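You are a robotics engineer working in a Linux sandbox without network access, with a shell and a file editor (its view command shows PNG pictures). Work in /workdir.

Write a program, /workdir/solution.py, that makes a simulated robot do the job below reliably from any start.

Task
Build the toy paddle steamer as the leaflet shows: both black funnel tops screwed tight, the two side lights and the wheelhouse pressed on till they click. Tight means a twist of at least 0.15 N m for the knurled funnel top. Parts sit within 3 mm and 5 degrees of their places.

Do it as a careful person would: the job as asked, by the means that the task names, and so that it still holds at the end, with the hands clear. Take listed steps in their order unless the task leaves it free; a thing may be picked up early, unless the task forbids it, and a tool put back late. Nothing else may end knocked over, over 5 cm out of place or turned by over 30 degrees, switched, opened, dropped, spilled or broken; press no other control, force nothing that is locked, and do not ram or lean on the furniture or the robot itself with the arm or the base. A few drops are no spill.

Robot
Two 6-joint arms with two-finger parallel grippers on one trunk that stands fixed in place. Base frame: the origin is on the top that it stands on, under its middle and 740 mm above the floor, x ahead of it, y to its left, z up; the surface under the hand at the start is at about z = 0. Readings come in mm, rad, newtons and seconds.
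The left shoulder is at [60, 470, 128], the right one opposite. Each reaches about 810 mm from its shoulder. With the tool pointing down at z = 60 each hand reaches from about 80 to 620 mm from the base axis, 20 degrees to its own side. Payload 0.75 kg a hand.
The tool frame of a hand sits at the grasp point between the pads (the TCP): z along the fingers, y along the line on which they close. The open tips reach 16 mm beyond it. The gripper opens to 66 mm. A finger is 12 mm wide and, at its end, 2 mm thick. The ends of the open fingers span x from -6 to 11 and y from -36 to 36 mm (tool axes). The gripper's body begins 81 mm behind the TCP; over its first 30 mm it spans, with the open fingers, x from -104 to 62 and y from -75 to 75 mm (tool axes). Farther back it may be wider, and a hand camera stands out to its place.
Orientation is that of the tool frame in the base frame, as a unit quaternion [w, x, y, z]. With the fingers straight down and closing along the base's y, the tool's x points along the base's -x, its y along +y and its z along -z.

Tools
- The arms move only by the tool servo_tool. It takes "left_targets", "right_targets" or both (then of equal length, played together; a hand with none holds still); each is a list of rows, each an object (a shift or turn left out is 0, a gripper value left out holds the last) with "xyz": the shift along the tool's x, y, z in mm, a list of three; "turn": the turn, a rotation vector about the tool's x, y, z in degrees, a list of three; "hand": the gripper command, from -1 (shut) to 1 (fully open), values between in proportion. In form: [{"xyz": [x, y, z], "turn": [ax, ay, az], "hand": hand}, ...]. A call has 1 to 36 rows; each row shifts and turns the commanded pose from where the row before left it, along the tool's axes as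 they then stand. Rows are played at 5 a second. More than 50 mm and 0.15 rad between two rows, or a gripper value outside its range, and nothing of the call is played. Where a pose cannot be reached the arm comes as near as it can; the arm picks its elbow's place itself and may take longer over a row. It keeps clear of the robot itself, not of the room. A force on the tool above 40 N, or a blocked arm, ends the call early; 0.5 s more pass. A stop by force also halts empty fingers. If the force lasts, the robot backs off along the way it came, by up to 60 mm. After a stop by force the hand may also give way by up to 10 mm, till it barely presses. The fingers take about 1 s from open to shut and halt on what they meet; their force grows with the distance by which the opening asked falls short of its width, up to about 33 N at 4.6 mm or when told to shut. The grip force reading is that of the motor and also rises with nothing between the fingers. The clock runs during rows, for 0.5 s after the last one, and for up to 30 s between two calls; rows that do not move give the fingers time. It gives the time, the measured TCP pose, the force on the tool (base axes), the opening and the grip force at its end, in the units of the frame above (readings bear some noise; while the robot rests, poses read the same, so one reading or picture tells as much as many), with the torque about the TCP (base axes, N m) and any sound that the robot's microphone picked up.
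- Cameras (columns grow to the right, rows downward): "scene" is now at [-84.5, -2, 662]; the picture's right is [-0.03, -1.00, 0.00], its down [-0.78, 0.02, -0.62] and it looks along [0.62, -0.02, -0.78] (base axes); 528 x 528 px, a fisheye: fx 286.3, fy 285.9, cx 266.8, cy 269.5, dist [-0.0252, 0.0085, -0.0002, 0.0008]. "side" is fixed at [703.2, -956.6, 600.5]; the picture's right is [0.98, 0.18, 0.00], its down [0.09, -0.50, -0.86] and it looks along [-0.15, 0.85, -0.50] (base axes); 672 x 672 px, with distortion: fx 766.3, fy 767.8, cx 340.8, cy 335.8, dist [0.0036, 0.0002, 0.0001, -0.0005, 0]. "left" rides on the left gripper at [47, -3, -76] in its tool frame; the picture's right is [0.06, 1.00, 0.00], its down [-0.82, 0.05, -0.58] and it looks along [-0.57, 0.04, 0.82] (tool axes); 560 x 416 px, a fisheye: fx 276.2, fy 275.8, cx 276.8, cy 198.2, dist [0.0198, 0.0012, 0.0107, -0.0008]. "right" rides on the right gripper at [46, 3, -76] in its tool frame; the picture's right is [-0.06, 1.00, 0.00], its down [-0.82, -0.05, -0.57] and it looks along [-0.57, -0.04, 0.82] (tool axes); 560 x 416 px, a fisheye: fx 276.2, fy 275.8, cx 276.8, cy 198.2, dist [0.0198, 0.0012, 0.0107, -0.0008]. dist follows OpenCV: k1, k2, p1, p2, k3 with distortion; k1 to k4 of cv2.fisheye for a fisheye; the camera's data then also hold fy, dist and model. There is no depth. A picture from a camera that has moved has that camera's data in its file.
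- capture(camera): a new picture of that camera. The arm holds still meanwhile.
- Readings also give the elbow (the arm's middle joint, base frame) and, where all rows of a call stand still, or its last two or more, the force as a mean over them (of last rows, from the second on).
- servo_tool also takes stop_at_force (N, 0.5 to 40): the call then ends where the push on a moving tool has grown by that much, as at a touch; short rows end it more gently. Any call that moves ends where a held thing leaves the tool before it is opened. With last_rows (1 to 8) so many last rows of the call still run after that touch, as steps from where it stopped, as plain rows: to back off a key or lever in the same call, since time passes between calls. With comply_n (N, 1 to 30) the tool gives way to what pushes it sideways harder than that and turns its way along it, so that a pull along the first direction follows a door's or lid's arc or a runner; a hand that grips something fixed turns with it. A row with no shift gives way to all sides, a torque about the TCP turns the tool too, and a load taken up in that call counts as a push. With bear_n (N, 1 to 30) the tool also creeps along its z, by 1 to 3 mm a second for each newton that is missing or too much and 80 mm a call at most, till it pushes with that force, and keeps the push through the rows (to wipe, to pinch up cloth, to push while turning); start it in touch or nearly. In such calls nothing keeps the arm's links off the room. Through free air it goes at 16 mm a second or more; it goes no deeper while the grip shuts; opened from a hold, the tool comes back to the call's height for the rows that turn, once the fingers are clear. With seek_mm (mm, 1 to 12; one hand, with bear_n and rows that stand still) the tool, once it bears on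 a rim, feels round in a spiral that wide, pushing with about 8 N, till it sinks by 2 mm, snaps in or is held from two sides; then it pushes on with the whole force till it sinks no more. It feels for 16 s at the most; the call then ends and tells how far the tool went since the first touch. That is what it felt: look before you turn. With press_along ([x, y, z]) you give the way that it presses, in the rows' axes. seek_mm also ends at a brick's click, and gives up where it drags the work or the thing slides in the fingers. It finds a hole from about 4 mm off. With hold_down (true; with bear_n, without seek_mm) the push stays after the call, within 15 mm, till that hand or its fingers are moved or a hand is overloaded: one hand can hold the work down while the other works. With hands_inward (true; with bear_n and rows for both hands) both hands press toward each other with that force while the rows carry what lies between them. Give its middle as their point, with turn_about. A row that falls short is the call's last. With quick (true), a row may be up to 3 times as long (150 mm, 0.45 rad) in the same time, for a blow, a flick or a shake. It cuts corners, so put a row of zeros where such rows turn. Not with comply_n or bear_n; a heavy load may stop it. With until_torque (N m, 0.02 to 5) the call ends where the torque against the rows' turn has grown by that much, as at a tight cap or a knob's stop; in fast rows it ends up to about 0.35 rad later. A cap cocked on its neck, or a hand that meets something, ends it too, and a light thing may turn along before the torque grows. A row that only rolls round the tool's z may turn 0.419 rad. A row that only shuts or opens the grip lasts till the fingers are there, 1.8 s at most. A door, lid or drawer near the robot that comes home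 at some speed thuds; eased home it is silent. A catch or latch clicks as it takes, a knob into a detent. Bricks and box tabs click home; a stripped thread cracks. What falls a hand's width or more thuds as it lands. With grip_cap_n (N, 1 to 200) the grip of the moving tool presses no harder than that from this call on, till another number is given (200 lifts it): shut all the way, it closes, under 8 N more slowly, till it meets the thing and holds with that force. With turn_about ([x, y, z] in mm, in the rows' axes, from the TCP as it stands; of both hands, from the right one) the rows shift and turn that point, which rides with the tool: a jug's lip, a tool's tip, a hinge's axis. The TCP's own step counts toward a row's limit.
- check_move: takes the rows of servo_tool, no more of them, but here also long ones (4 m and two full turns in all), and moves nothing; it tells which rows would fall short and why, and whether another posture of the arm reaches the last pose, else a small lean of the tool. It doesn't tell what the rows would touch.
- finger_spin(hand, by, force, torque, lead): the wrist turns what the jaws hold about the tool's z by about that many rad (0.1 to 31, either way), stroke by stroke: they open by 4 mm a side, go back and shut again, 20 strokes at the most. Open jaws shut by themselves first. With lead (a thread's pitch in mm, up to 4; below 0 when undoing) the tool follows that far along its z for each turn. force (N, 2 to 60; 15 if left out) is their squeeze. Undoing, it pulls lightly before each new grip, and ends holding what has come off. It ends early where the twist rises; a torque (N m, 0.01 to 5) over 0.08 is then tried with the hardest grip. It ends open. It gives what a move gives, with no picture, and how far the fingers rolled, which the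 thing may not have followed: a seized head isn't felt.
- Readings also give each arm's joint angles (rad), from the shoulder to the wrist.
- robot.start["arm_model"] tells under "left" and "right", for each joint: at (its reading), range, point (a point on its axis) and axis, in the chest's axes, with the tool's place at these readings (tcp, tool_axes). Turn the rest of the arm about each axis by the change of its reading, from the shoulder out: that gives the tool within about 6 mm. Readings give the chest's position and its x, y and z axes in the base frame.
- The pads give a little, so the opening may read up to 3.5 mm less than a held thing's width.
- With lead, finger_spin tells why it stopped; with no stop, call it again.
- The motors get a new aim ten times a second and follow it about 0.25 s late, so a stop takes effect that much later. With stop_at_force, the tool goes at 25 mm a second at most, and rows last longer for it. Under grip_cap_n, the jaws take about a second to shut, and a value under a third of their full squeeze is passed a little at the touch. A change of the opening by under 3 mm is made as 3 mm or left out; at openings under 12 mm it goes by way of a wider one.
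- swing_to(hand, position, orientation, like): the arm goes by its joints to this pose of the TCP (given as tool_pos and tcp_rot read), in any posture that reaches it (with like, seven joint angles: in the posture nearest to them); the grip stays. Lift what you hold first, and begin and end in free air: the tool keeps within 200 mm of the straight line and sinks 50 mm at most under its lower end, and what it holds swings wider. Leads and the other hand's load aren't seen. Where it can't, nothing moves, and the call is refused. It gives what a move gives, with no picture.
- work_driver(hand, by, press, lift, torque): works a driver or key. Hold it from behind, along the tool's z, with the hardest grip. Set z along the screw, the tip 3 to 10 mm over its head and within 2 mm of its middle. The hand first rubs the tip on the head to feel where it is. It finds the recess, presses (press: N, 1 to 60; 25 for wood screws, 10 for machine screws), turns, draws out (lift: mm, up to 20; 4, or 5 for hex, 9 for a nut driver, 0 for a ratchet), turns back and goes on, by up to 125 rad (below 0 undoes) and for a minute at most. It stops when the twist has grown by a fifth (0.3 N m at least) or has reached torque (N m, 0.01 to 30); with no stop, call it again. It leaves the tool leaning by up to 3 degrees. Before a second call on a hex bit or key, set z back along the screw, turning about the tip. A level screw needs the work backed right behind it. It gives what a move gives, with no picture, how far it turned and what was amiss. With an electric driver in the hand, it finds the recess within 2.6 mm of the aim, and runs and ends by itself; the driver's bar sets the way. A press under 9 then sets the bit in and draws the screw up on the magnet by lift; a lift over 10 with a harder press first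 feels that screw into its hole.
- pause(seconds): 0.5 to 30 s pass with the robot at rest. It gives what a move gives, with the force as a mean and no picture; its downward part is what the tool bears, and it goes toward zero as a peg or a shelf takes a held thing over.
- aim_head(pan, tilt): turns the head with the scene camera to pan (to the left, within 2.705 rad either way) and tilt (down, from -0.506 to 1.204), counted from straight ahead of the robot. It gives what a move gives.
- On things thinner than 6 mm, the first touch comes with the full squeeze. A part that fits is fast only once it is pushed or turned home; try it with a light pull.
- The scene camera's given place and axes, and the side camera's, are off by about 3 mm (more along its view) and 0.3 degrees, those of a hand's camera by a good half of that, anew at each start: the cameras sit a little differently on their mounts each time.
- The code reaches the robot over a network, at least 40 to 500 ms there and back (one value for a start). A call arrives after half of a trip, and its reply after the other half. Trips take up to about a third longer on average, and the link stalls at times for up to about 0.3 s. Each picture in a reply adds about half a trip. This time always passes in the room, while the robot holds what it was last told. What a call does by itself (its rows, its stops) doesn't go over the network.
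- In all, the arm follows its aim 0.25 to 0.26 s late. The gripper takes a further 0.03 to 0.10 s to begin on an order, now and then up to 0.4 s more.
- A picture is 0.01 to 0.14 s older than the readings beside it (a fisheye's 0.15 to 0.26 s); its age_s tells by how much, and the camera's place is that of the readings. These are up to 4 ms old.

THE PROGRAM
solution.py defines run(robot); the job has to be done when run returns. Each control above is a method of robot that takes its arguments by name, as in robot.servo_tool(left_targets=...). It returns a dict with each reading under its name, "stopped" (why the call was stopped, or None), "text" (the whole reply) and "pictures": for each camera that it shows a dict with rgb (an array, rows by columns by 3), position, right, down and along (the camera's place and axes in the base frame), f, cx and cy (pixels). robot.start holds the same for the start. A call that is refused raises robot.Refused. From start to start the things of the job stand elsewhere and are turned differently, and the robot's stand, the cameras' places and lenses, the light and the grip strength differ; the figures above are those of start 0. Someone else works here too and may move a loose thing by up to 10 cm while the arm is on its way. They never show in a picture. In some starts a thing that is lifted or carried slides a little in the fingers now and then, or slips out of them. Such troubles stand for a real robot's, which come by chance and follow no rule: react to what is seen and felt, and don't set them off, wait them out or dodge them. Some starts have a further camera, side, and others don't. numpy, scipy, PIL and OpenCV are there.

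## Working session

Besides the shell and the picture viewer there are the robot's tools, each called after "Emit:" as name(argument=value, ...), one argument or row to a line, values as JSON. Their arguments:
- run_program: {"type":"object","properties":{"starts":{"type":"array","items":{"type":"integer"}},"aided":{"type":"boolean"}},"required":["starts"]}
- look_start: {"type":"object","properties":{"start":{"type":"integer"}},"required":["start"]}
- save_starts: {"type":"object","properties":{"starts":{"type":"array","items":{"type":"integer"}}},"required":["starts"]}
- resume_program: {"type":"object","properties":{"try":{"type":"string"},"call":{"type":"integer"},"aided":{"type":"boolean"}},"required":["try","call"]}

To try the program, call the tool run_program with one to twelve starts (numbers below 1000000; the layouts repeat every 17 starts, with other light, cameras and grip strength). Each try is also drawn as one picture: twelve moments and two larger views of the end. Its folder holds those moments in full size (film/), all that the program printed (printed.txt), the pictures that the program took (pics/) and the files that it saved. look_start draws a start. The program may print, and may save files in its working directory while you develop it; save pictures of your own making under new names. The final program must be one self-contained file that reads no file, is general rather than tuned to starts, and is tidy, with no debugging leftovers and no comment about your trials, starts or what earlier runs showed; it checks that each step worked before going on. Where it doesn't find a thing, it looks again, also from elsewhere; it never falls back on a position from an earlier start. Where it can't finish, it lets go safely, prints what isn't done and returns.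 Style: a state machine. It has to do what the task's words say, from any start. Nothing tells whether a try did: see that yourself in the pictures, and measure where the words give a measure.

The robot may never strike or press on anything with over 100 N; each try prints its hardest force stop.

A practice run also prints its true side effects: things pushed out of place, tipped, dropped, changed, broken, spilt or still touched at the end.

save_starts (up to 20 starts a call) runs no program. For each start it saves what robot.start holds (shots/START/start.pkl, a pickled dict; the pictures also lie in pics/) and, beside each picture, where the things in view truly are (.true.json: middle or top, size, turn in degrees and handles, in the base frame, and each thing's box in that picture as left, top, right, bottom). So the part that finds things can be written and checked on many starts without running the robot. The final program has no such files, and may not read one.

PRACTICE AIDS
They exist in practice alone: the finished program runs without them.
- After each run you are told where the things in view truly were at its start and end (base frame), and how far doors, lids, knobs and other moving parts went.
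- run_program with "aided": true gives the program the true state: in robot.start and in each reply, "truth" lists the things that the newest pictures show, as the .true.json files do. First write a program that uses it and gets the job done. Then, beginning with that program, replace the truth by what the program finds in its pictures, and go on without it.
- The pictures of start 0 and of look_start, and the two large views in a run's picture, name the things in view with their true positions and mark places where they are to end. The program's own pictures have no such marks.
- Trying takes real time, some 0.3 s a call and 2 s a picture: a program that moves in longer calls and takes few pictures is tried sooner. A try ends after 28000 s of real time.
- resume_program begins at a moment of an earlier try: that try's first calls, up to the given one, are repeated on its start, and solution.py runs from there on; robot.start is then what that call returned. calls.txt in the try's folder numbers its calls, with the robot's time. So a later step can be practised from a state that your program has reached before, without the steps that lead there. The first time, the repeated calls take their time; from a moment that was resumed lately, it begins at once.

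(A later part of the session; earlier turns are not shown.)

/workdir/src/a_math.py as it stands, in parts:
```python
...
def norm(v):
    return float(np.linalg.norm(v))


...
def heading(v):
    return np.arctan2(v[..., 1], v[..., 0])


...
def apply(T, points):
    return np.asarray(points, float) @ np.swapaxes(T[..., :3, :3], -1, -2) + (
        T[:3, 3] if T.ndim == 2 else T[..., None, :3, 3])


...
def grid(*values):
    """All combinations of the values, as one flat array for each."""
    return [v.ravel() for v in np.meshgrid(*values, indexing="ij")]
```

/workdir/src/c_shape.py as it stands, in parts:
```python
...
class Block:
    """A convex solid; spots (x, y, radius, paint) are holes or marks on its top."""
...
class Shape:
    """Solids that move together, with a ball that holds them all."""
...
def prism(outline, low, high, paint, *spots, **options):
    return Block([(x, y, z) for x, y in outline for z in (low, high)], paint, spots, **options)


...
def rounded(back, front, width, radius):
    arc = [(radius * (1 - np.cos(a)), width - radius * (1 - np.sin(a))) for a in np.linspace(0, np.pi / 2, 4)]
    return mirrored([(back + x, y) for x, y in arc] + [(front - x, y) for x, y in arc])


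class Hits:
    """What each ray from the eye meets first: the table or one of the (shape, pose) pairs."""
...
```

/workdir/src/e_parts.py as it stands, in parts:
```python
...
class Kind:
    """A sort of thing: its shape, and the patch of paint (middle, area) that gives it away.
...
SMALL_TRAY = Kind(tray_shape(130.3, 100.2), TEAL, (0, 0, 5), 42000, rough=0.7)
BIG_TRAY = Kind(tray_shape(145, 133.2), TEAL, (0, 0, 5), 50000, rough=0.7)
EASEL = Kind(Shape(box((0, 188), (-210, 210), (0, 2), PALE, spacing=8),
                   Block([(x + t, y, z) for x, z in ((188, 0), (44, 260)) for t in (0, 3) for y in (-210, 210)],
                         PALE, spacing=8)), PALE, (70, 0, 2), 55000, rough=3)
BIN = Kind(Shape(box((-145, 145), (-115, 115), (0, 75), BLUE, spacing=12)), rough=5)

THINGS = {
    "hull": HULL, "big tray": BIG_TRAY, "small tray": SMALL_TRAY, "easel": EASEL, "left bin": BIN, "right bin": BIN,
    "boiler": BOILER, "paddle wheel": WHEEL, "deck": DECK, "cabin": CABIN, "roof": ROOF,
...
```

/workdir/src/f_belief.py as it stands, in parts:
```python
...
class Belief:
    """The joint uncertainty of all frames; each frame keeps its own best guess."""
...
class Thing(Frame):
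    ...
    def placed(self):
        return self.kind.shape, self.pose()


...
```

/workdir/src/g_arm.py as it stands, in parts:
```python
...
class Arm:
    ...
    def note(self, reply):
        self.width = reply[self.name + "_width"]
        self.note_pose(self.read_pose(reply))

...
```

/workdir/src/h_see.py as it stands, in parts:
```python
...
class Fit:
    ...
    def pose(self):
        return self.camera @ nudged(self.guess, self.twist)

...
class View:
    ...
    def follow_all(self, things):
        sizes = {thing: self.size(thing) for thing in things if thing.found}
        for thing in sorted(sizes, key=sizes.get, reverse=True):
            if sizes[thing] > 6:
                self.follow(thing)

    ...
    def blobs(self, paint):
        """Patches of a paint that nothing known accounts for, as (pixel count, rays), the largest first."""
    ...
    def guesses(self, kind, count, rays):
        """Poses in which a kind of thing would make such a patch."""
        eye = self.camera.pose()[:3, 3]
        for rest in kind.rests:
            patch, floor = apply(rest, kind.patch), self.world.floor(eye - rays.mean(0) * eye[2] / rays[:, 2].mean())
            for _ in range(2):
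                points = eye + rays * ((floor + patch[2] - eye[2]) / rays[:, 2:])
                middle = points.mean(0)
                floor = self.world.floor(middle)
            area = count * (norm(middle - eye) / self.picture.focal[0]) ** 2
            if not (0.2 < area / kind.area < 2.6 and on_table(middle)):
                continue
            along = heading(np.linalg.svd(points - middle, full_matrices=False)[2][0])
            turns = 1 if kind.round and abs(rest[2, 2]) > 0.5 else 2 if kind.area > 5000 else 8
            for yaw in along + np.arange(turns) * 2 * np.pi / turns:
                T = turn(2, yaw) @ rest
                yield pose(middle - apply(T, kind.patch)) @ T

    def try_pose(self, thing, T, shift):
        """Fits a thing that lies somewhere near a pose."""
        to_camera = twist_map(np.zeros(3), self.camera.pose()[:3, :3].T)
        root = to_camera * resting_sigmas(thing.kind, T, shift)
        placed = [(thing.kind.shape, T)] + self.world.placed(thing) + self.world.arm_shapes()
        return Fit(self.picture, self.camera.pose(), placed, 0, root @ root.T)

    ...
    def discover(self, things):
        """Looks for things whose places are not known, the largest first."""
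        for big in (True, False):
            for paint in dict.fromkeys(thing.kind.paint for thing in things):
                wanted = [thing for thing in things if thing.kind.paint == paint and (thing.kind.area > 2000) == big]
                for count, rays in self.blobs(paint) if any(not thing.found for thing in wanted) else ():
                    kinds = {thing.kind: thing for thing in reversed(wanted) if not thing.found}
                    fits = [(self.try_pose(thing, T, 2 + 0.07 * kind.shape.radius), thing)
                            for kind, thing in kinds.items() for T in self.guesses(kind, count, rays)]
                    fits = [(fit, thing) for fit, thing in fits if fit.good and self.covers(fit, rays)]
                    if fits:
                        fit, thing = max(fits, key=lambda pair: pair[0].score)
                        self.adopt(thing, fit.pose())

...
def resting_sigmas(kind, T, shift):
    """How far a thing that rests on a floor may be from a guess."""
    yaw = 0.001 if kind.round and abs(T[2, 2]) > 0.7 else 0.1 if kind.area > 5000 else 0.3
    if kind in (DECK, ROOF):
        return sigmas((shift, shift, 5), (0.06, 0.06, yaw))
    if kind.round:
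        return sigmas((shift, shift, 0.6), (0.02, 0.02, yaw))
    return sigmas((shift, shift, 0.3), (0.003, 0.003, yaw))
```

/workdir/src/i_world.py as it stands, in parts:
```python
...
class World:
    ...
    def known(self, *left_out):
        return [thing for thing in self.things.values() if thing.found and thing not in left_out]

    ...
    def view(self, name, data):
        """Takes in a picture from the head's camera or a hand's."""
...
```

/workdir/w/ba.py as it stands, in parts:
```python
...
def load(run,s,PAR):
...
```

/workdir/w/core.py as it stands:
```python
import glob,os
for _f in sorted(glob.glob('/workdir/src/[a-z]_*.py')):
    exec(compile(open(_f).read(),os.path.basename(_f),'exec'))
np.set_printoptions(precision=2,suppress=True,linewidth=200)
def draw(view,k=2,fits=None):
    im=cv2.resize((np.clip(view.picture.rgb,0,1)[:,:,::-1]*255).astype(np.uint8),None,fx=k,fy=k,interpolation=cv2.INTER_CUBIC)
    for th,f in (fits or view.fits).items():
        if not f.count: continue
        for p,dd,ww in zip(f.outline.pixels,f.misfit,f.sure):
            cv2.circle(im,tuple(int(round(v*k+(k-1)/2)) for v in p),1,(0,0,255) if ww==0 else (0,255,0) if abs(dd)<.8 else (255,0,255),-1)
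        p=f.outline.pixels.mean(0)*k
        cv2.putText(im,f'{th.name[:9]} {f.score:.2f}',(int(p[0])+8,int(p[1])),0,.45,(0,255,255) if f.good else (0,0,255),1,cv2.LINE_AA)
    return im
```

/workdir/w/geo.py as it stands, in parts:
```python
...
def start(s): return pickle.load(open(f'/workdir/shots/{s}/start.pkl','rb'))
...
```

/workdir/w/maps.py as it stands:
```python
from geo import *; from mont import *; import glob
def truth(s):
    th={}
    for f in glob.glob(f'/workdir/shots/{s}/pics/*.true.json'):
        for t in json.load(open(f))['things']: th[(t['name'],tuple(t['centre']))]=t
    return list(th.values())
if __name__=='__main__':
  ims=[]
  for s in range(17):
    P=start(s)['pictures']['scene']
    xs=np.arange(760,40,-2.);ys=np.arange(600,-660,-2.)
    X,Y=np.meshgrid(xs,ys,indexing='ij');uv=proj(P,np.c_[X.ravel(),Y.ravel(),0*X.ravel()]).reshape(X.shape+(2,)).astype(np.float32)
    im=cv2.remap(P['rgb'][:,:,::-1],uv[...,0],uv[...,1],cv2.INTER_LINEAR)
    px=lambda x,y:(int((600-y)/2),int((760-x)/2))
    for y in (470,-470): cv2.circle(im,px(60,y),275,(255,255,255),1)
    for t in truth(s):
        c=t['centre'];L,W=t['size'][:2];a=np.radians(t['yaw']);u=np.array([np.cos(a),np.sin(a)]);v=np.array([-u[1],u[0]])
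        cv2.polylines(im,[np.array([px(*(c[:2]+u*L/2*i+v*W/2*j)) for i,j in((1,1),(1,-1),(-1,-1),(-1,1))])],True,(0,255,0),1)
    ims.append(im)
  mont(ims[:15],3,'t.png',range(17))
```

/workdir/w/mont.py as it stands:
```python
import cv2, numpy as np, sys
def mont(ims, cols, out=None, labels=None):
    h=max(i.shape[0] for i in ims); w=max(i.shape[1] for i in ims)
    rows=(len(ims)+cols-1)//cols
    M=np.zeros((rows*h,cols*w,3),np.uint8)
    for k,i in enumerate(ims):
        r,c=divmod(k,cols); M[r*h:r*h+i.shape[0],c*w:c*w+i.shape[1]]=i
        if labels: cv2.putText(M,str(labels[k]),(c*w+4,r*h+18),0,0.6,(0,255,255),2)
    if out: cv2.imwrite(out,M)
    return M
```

View /workdir/w/t.png

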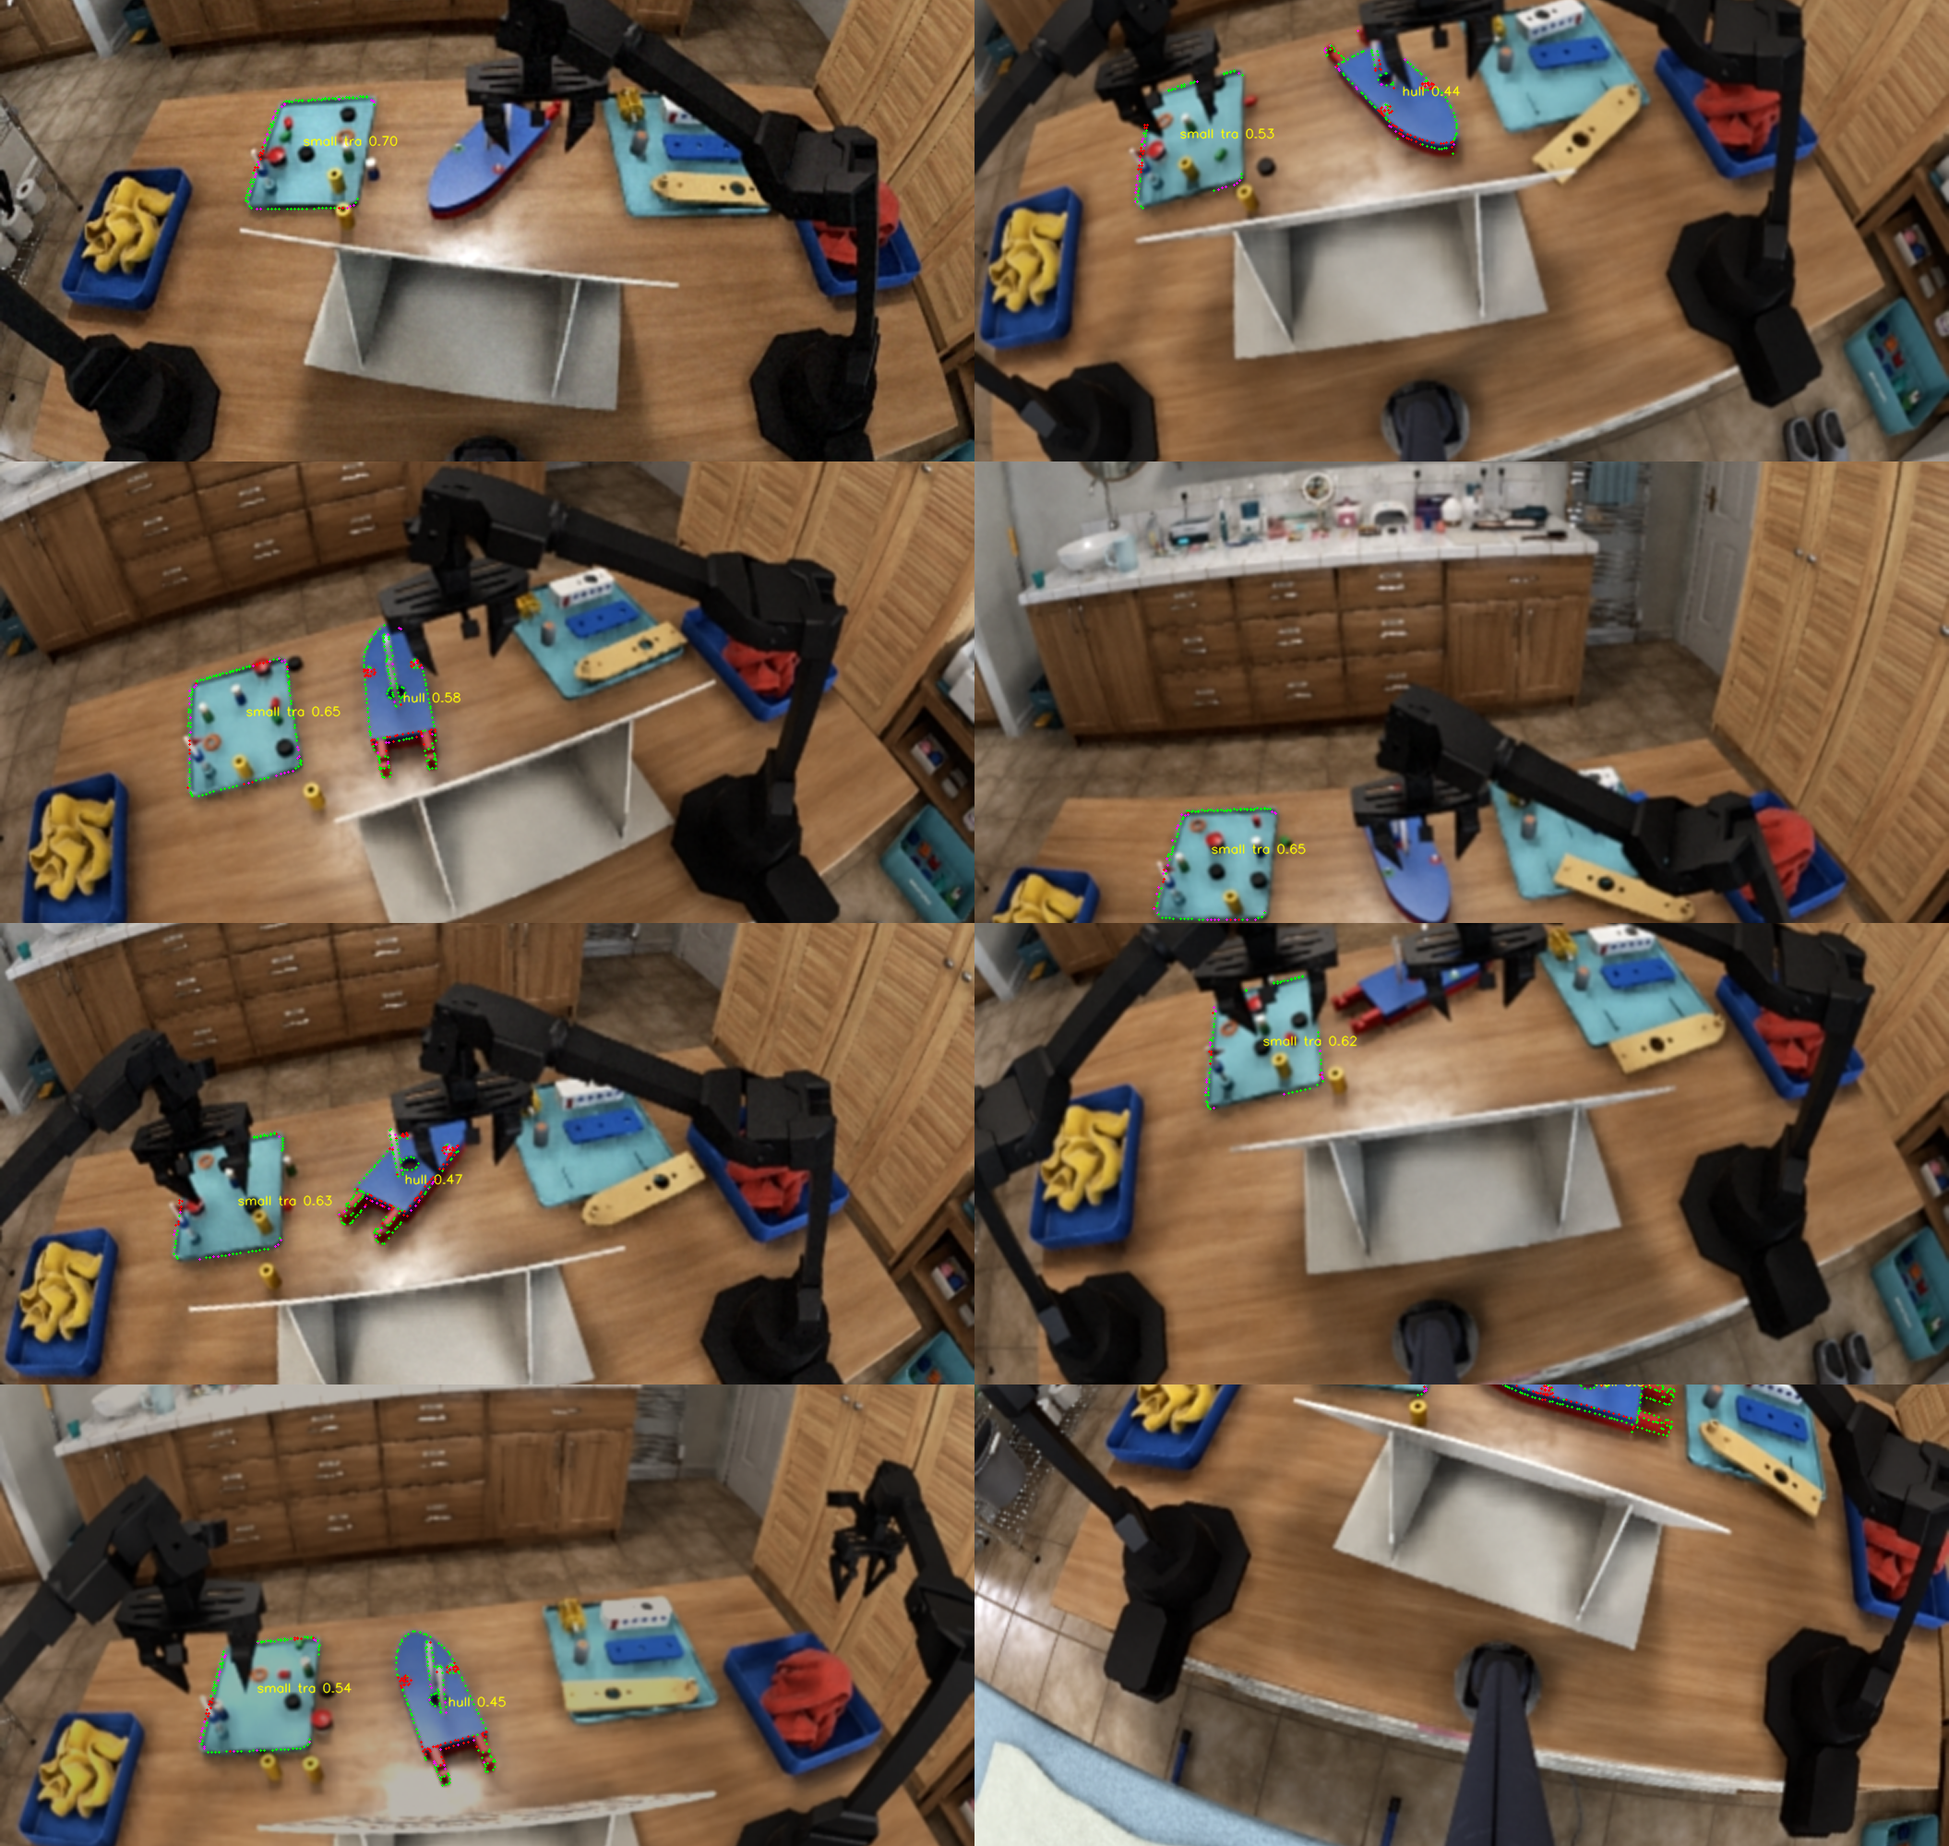

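```bash
cd /workdir/src; python - <<'E'
s=open('h_see.py').read()
s=s.replace("""            along = heading(np.linalg.svd(points - middle, full_matrices=False)[2][0])
            turns = 1 if kind.round and abs(rest[2, 2]) > 0.5 else 2 if kind.area > 5000 else 8
""","""            along = heading(np.linalg.svd(points - middle, full_matrices=False)[2][0])
            turns = 1 if kind.round and abs(rest[2, 2]) > 0.5 else 2 if kind.area > 5000 else 8
            if kind in FURNITURE:
                along, turns = 0, 1
""")
s=s.replace("yaw = 0.001 if kind.round and abs(T[2, 2]) > 0.7 else 0.1 if kind.area > 5000 else 0.3","yaw = 0.001 if kind.round and abs(T[2, 2]) > 0.7 else 0.12 if kind.area > 5000 else 0.3")
s=s.replace("2 + 0.07 * kind.shape.radius","2 + 0.1 * kind.shape.radius")
open('h_see.py','w').write(s)
s=open('e_parts.py').read()
s=s.replace("""BIN = Kind(Shape(box((-145, 145), (-115, 115), (0, 75), BLUE, spacing=12)), rough=5)
""","""BIN = Kind(Shape(prism(rounded(-140, 140, 95, 25), 0, 55, BLUE, spacing=8)), BLUE, (0, 0, 30), 35000, rough=5)
FURNITURE = (SMALL_TRAY, BIG_TRAY, EASEL, BIN)
""")
s=s.replace('"left bin": BIN, "right bin": BIN','"first bin": BIN, "second bin": BIN')
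open('e_parts.py','w').write(s)
E
cd ../w; cat > s2.py <<'E'
from core import *
import pickle,time,sys
from maps import truth
from mont import mont
from scipy.optimize import minimize
ims=[];V=[]
for s in (0,1,3,4,5,6,8,9,10,11,12,13):
    st=pickle.load(open(f'../shots/{s}/start.pkl','rb'));w=World(st);t=time.time()
    v=w.view('scene',st['pictures']['scene'])
    v.discover([w.things[n] for n in('hull','big tray','small tray','easel')])
    th=w.things['first bin']
    for count,rays in list(v.blobs(BLUE)):
        for T in v.guesses(BIN,count,rays):
            if abs(T[1,3])>450:
                f=v.try_pose(th,T,15);v.fits[Thing(Belief(),'bin',BIN)]=f
    print(s,[(th.name,round(f.score,2),f.pose()[:2,3].round(),round(np.degrees(heading(f.pose()[:3,0])))) for th,f in v.fits.items() if th.name[:2] in('bi','ea')])
    ims.append(draw(v)[330:830,:])
mont(ims[:6],2,'t.png')
E
python s2.py
```

```text
0 [('easel', 0.76, array([118.,  44.]), -10), ('bin', 0.42, array([331., 619.]), 0)]
1 [('big tray', 0.45, array([ 544., -352.]), -1), ('easel', 0.73, array([117.,  30.]), -5), ('bin', 0.41, array([329., 623.]), 1), ('bin', 0.1, array([ 359., -589.]), 10)]
3 [('easel', 0.88, array([98., 11.]), -6), ('bin', 0.44, array([341., 624.]), 1), ('bin', 0.0, array([ 243., -700.]), 0)]
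4 [('easel', 0.89, array([118.,   1.]), -3), ('bin', 0.45, array([335., 602.]), 1)]
5 [('big tray', 0.67, array([ 559., -467.]), 5), ('easel', 0.72, array([113., -63.]), -4), ('bin', 0.32, array([335., 506.]), 0)]
6 [('big tray', 0.47, array([ 559., -366.]), -4), ('easel', 0.88, array([ 92., -40.]), -4), ('bin', 0.27, array([ 342., -618.]), -1), ('bin', 0.46, array([338., 620.]), 1)]
8 [('easel', 0.74, array([110.,  26.]), -5), ('bin', 0.46, array([336., 668.]), 1)]
9 [('easel', 0.86, array([92., 86.]), 0), ('bin', 0.25, array([ 336., -525.]), 0), ('bin', 0.49, array([333., 705.]), 0)]
10 [('big tray', 0.5, array([ 531., -371.]), -1), ('easel', 0.8, array([99., 28.]), -1), ('bin', 0.42, array([330., 616.]), 1), ('bin', 0.25, array([ 332., -619.]), -1)]
11 [('big tray', 0.55, array([ 547., -320.]), -4), ('easel', 0.73, array([118., 149.]), -1), ('bin', 0.28, array([ 334., -564.]), -3), ('bin', 0.47, array([336., 660.]), 0)]
12 [('big tray', 0.57, array([ 551., -364.]), 1), ('easel', 0.79, array([105.,  11.]), 0), ('bin', 0.36, array([341., 603.]), 1)]
13 [('easel', 0.8, array([152., -30.]), 1), ('bin', 0.38, array([335., 563.]), 0), ('bin', 0.01, array([ 251., -775.]), 1)]
```

View /workdir/w/t.png

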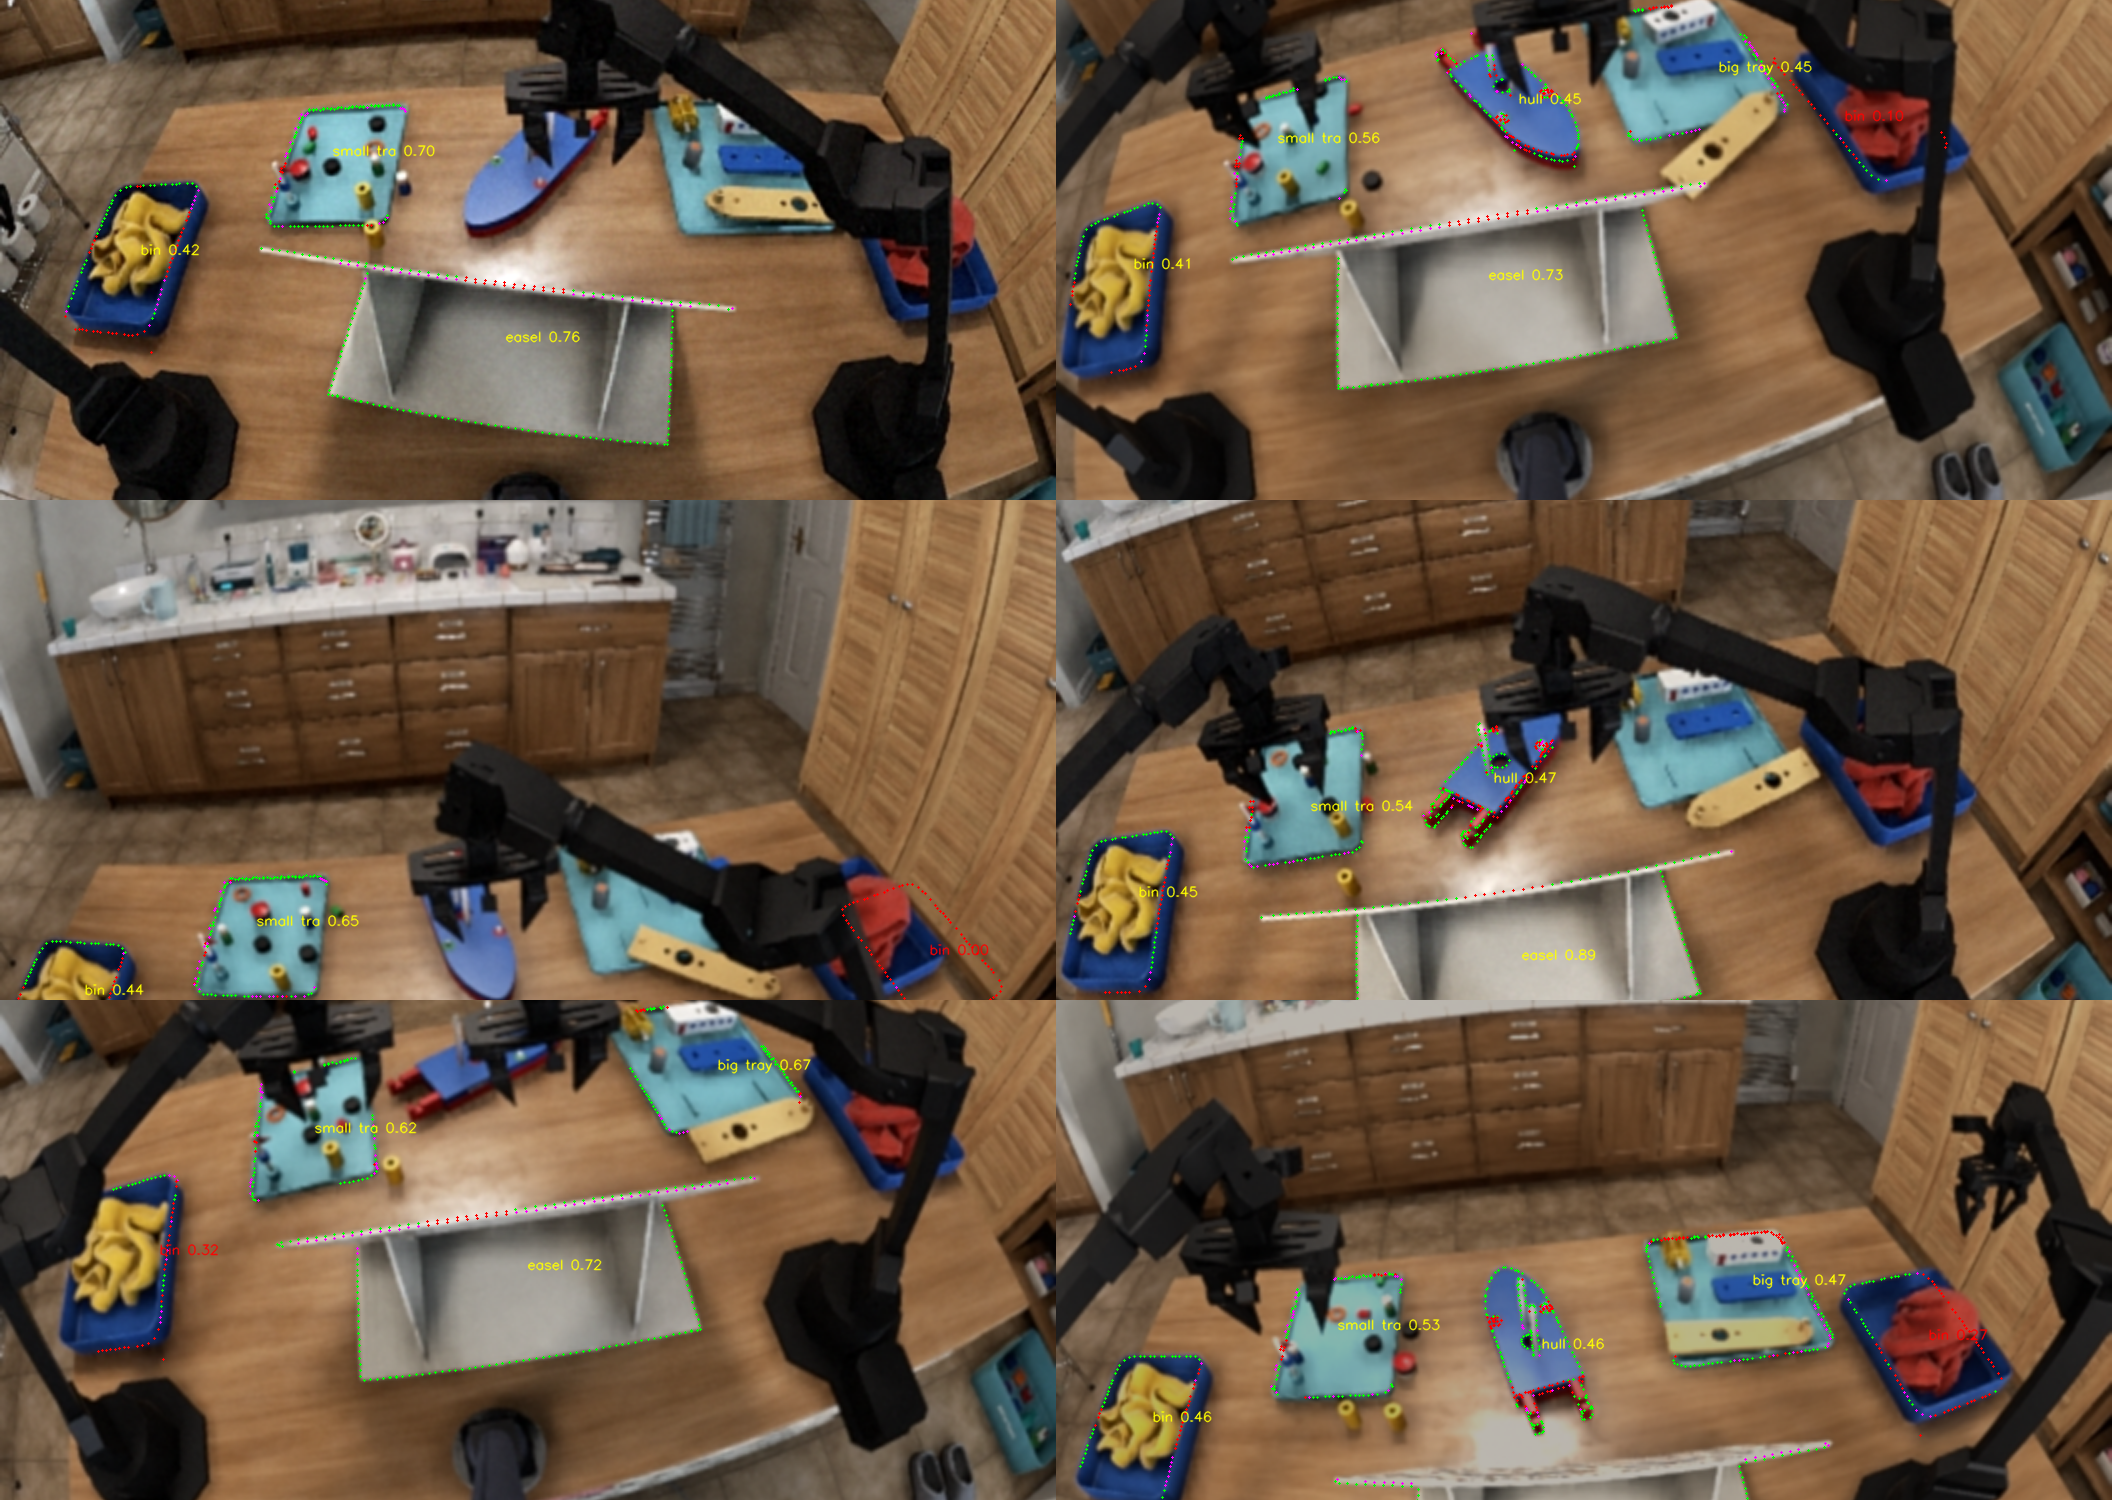

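```bash
cd /workdir/w; cat > s2.py <<'E'
from core import *
import pickle,time,sys
V=[]
for s in (0,4,6,9,10,11):
    st=pickle.load(open(f'../shots/{s}/start.pkl','rb'));w=World(st)
    v=w.view('scene',st['pictures']['scene']);th=w.things['first bin']
    for count,rays in list(v.blobs(BLUE)):
        for T in v.guesses(BIN,count,rays):
            if abs(T[1,3])>450: V.append((v,th,v.try_pose(th,T,15).pose()))
def sc(p):
    th_shape=Shape(Block([(x,y,0) for x,y in rounded(-p[0]+p[3],p[0]-p[3],p[1]-p[3],p[4])]+[(x,y,p[2]) for x,y in rounded(-p[0],p[0],p[1],p[4])],BLUE,spacing=8))
    BIN.shape=th_shape
    return np.mean([v.try_pose(th,T,12).score for v,th,T in V])
p=[132,98,68,5,25];best=sc(p);print(best)
for it in range(3):
    for k in range(5):
        for d in (-1,1):
            for rep in range(4):
                q=list(p);q[k]+=d*(6,4,2)[it];s=sc(q)
                if s>best: best,p=s,q
                else: break
    print(p,best)
E
timeout 550 python s2.py
cat > s3.py <<'E'
from core import *
import pickle,time,sys
from maps import truth
from mont import mont
s=int(sys.argv[1])
L=pickle.load(open(f'../runs/004_start{s}/log.pkl','rb'));w=World(L[0][2]);ims=[];n=0
for l in L:
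    if l[0]=='capture' and l[1]['camera']=='scene' or l[0]=='start':
        v=w.view('scene',l[2]['pictures']['scene']);v.discover([w.things[n] for n in('hull','big tray','small tray','easel')])
    elif l[0]!='capture':
        for a in w.arms: a.note(l[2])
for l in L[1:]:
    if l[0]!='capture':
        for a in w.arms: a.note(l[2])
        continue
    c=l[1]['camera']
    if c=='scene': continue
    t=time.time();v=w.view(c,l[2]['pictures'][c]);t1=time.time()
    v.follow_all([t for t in w.known() if t.kind not in(EASEL,BIN)]);t2=time.time()
    v.discover([t for t in w.things.values() if not t.found and t.kind not in(EASEL,BIN)])
    print(n,c,'%.2f %.2f %.2f'%(t1-t,t2-t1,time.time()-t2),w.gains[c],' '.join(f'{th.name[:7]}:{f.score:.2f}{"" if f.good else "!"}' for th,f in v.fits.items() if f.count))
    ims.append(draw(v));n+=1
for th in w.known():
    T=th.pose();c=apply(T,th.kind.shape.centre);t=min(truth(s),key=lambda t:np.linalg.norm(c-t['centre']))
    print(th.name,t['name'],(c-t['centre']).round(1),round(np.degrees(np.arccos(T[2,2])),1),t['tilt'],end=' | ')
print([t.name for t in w.things.values() if not t.found])
pickle.dump(ims,open('/tmp/ims.pkl','wb'));mont(ims[:4],2,'t.png')
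E
python s3.py 0
```

```text
0.4693620866660396
[132, 98, 62, 5, 25] 0.47633494754941064
[132, 98, 66, 5, 25] 0.4789617367157737
[132, 98, 66, 5, 27] 0.4839287161475109
0 left 0.03 0.08 3.27 [0.89 0.91 0.93] small t:0.50 hull:0.67 aft fun:0.74 captain:0.61 green l:0.73 sailor:0.61 wheelho:0.44 red lig:0.84 aft top:0.92 fore to:0.93 life ri:0.65
1 right 0.03 0.06 2.14 [1.02 1.03 1.04] big tra:0.44 hull:0.65 deck:0.92 roof:0.61 fore fu:0.41!
2 left 0.03 0.14 1.61 [1.   1.03 1.05] small t:0.55 hull:0.61 wheelho:0.44 aft fun:0.48 aft top:0.88 life ri:0.54 fore to:0.93 sailor:0.60 captain:0.59 green l:0.69 red lig:0.18! fore fu:0.71 mast:0.59
3 right 0.03 0.06 1.15 [1.01 0.99 0.99] big tra:0.34! deck:0.79 roof:0.74 paddle :0.66 cabin:0.88
4 left 0.03 0.15 0.86 [0.99 1.02 1.04] small t:0.46 hull:0.64 wheelho:0.42 aft fun:0.74 aft top:0.92 life ri:0.27! sailor:0.57 captain:0.53 green l:0.56 red lig:0.87
5 right 0.03 0.07 1.17 [1.21 1.2  1.21] big tra:0.36! deck:0.80 roof:0.82 cabin:0.63 paddle :0.54 boiler:0.42!
6 left 0.03 0.05 0.72 [0.92 0.96 0.99] small t:0.74 hull:0.49 life ri:0.81 fore to:0.86 red lig:0.81
7 right 0.02 0.07 0.98 [1.04 1.02 1.02] big tra:0.64 roof:0.77 cabin:0.85 deck:0.75 paddle :0.65 boiler:0.76
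8 left 0.03 0.08 0.00 [0.9  0.93 0.95] small t:0.65 hull:0.60 aft top:0.93 life ri:0.72 fore to:0.92 captain:0.66 sailor:0.52 green l:0.51 red lig:0.84
9 right 0.02 0.06 0.00 [1.42 1.33 1.32] big tra:0.62 cabin:0.74 roof:0.66 deck:0.47 boiler:0.13!
10 left 0.02 0.05 0.00 [0.87 0.9  0.92] small t:0.51 fore to:0.73 life ri:0.80 sailor:0.74 green l:0.56 red lig:0.61 aft top:0.94
11 right 0.03 0.07 0.00 [0.99 1.   1.  ] big tra:0.63 cabin:0.81 paddle :0.57 boiler:0.75
12 left 0.02 0.07 0.00 [0.87 0.89 0.91] small t:0.53 aft top:0.83 wheelho:0.86 sailor:0.78 life ri:0.80 green l:0.58 red lig:0.68
13 right 0.02 0.07 0.00 [1.13 1.11 1.09] big tra:0.57 cabin:0.80 paddle :0.62 hull:0.54
14 left 0.03 0.11 0.00 [0.92 0.95 0.97] small t:0.52 hull:0.60 mast:0.58 fore fu:0.64 wheelho:0.40 aft fun:0.54 aft top:0.91 captain:0.14! life ri:0.67 fore to:0.96 green l:0.63 red lig:0.80
15 right 0.02 0.06 0.00 [1.07 1.03 1.  ] big tra:0.64 roof:0.68 hull:0.45 cabin:0.86 paddle :0.65 boiler:0.28!
16 left 0.02 0.08 0.00 [0.9  0.91 0.92] big tra:0.63 hull:0.71 deck:0.47 small t:0.23! cabin:0.79 paddle :0.34!
17 left 0.03 0.07 0.00 [0.93 0.94 0.95] big tra:0.60 hull:0.71 deck:0.53 paddle :0.39! cabin:0.86
18 left 0.02 0.09 0.00 [0.93 0.93 0.95] hull:0.62 big tra:0.39! small t:0.54 cabin:0.06! paddle :0.20! roof:0.58 fore to:0.94 deck:0.83
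19 left 0.02 0.08 0.00 [1.04 1.05 1.06] big tra:0.46 hull:0.67 paddle :0.46 cabin:0.75 roof:0.56
20 right 0.03 0.09 0.00 [1.01 0.98 0.96] hull:0.69 small t:0.56 big tra:0.32! paddle :0.67 fore fu:0.55 aft fun:0.75 captain:0.61 fore to:0.97
21 right 0.02 0.06 0.00 [0.97 0.94 0.93] hull:0.71 small t:0.56 fore fu:0.55 aft fun:0.80 captain:0.53
22 right 0.02 0.09 0.00 [1.   0.97 0.95] hull:0.71 small t:0.54 fore fu:0.50 captain:0.59 sailor:0.73 wheelho:0.26! fore to:0.97 aft top:0.91 life ri:0.70
23 right 0.03 0.10 0.00 [0.93 0.91 0.91] hull:0.71 small t:0.63 big tra:0.47 paddle :0.55 captain:0.57 sailor:0.79 wheelho:0.41 aft top:0.97 fore to:0.97 life ri:0.60 green l:0.69
hull steamer hull [-1.4  1.3 -0.6] 0.0 0 | big tray cabin roof [  0.5  35.9 -14.3] 0.2 0 | small tray knurled funnel top [16.7 -9.7 -5.3] 0.1 0 | easel steamer funnel [-177.2 -187.1  110.4] 0.2 0 | boiler steamer cabin [-17.2 -36.2  -3.9] 90.5 0 | paddle wheel paddle wheel [-2.3 -0.1 -0.3] 89.5 90 | deck steamer deck [-3.   1.8 -0.9] 0.6 1 | cabin steamer cabin [-3.3 -0.2 -0.6] 0.1 0 | roof cabin roof [-3.2  1.1 -0.5] 0.3 0 | green light green side light [-0.1  2.4 -0.7] 90.2 90 | red light red side light [ 2.3  1.5 -0.5] 89.6 90 | aft funnel steamer funnel [ 0.7  1.2 -0. ] 0.4 0 | fore funnel steamer funnel [ 0.3  1.3 -0.2] 0.7 0 | aft top knurled funnel top [ 1.1  1.3 -0.2] 0.4 0 | fore top knurled funnel top [ 1.   0.6 -0.4] 1.0 0 | wheelhouse knurled funnel top [-13.4  52.6   6.7] 1.5 0 | sailor toy sailor [ 0.5  1.2 -0.2] 0.2 0 | captain toy captain [ 0.5  1.1 -0.3] 0.3 0 | life ring life ring [ 0.7  0.9 -1. ] 0.4 0 | mast flag mast [ 1.3 -7.9  0.2] 0.2 0 | ['first bin', 'second bin']
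```

View /workdir/w/t.png

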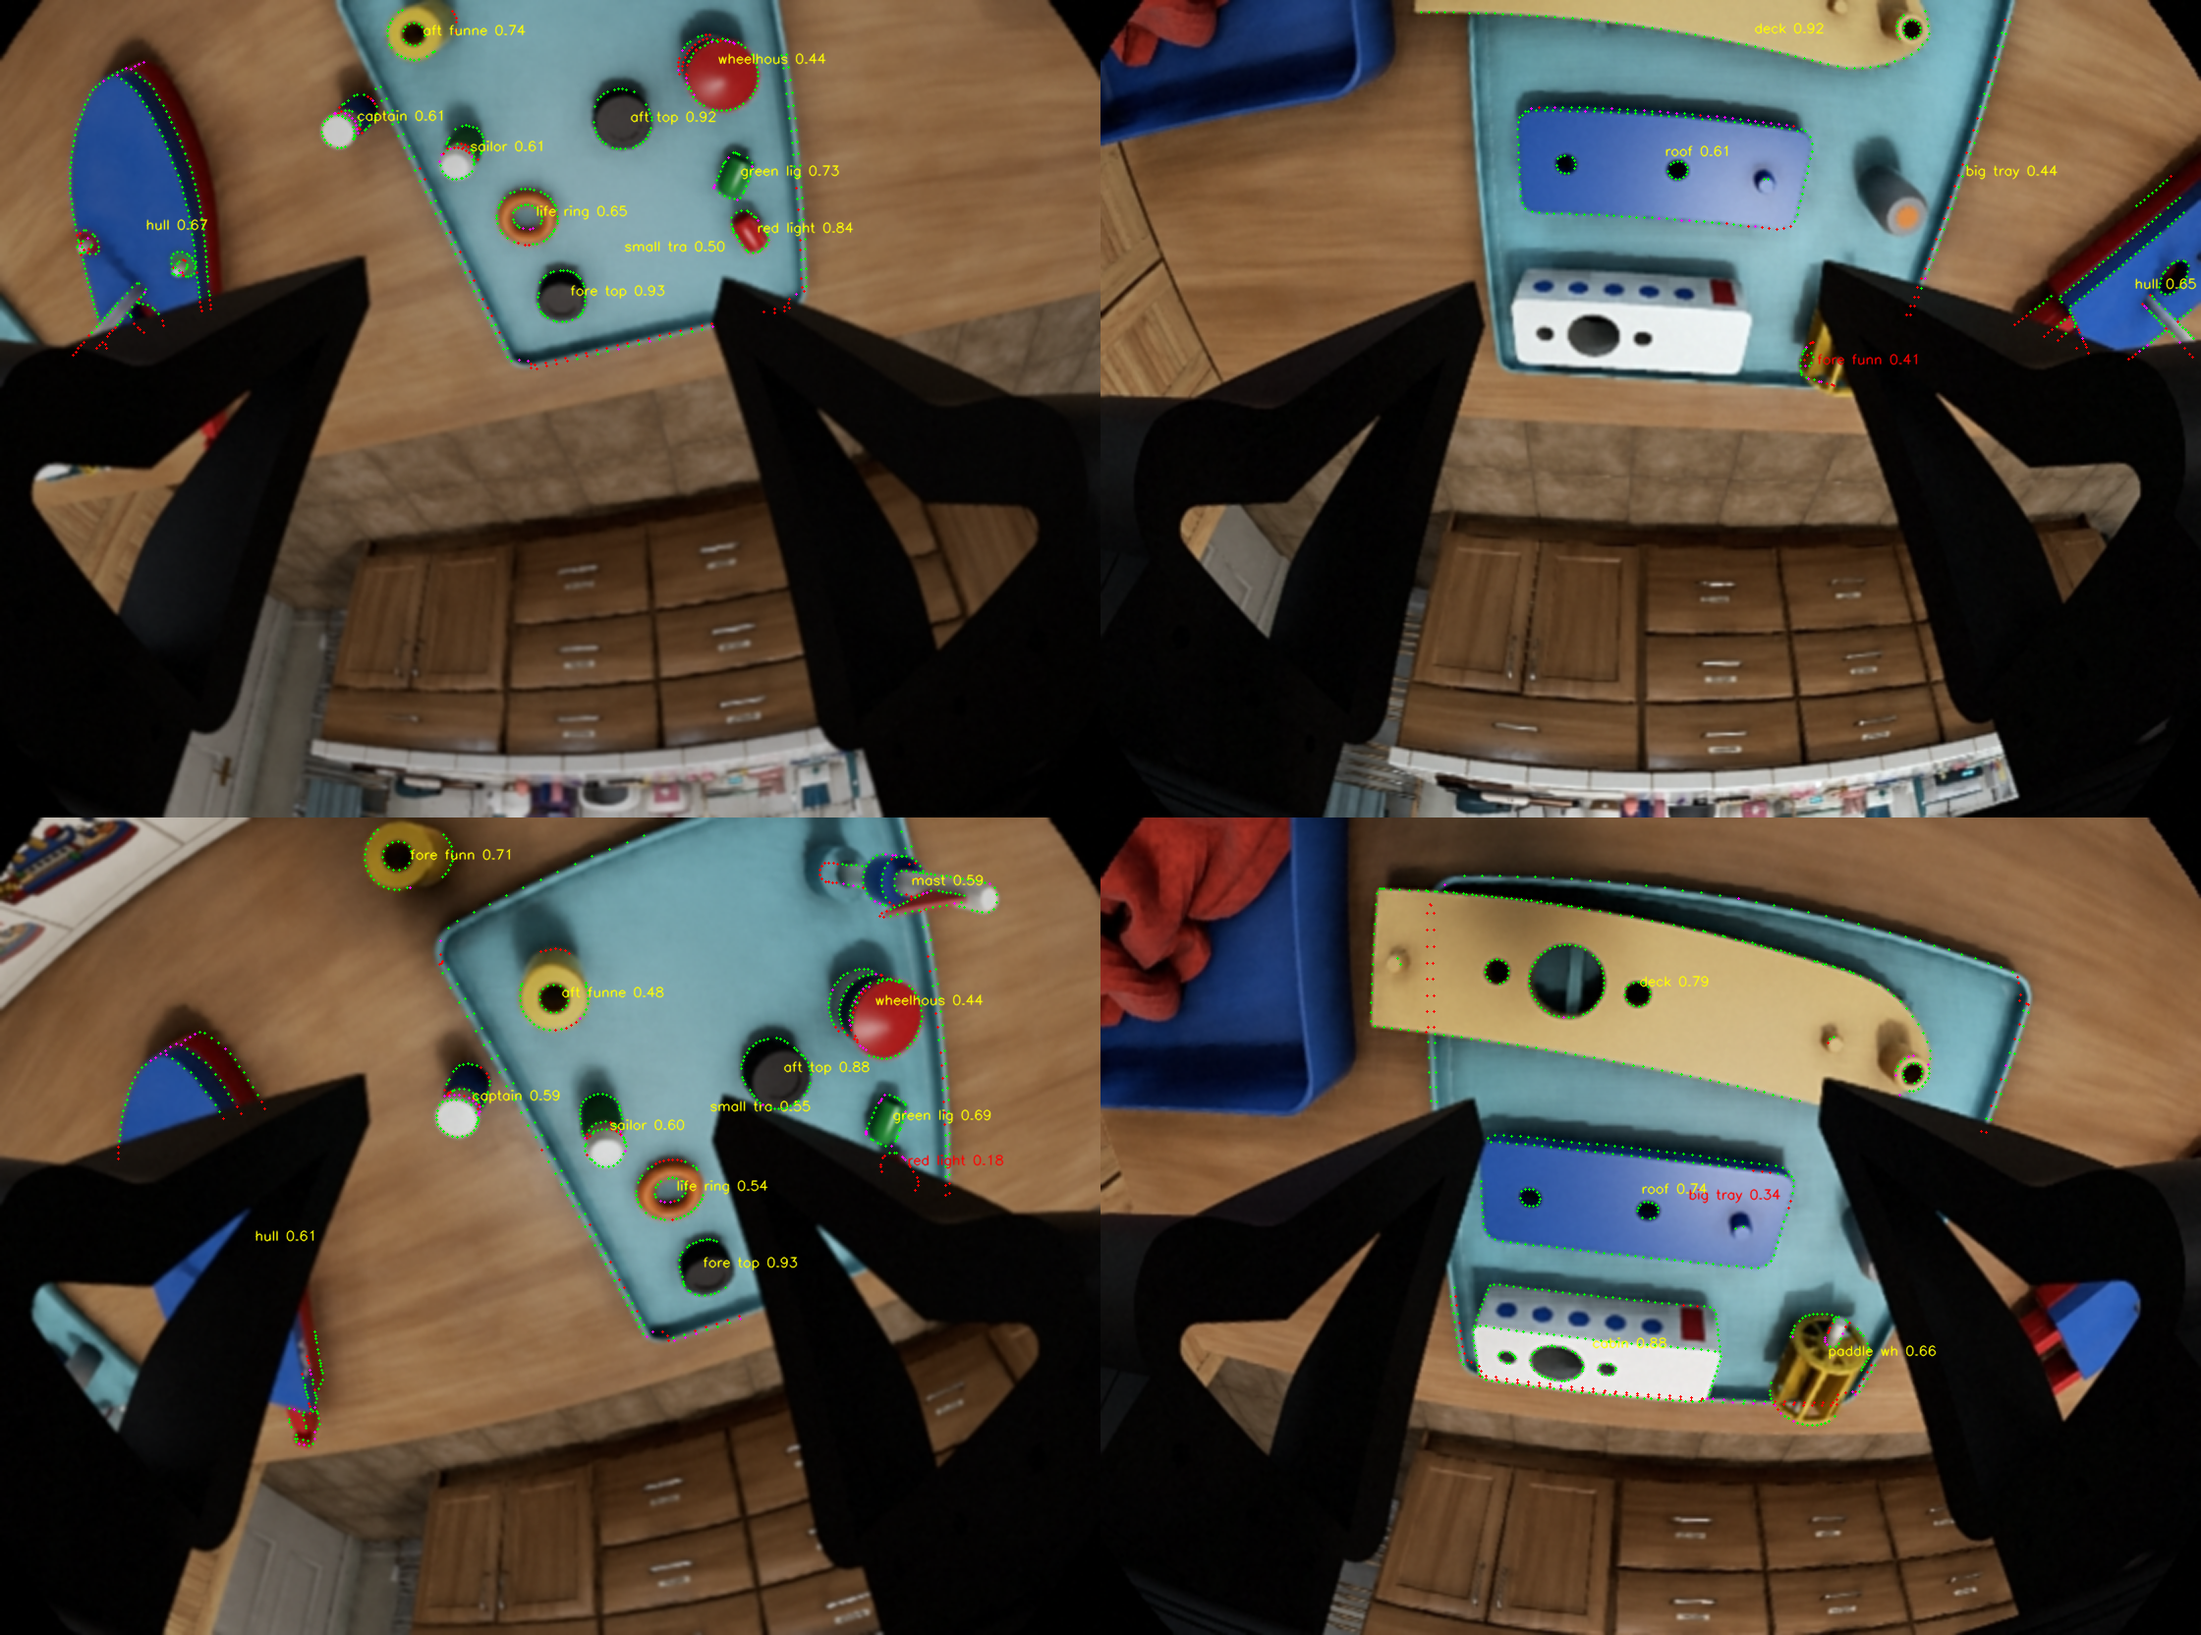

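```bash
cd /workdir/w; cat > s4.py <<'E'
from core import *
import pickle
from mont import mont
L=pickle.load(open('../runs/005_start0/log.pkl','rb'));w=World(L[0][2]);ims=[]
for l in L[1:]:
    if l[0]!='capture':
        for a in w.arms: a.note(l[2])
        continue
    c=l[1]['camera']
    if c!='left': continue
    v=w.view(c,l[2]['pictures'][c]);arm=w.arms[0]
    u,vv=grid(np.arange(0,560,.5),np.arange(0,416,.5));C=arm.camera.pose()
    h=Hits(arm.placed()[2:],C[:3,3],v.picture.rays(np.c_[u,vv])@C[:3,:3].T)
    m=np.uint8(h.body.reshape(1120,832).T>=0)
    im=cv2.resize((np.clip(v.picture.raw,0,1)[:,:,::-1]**.5*255).astype(np.uint8),None,fx=2,fy=2)
    im[cv2.morphologyEx(m,cv2.MORPH_GRADIENT,np.ones((2,2),np.uint8))>0]=(0,255,0);ims.append(im);print(arm.width)
    if len(ims)==4: break
mont(ims,2,'t.png')
E
python s4.py
```

```text
66.0
49.9
32.9
17.0
```

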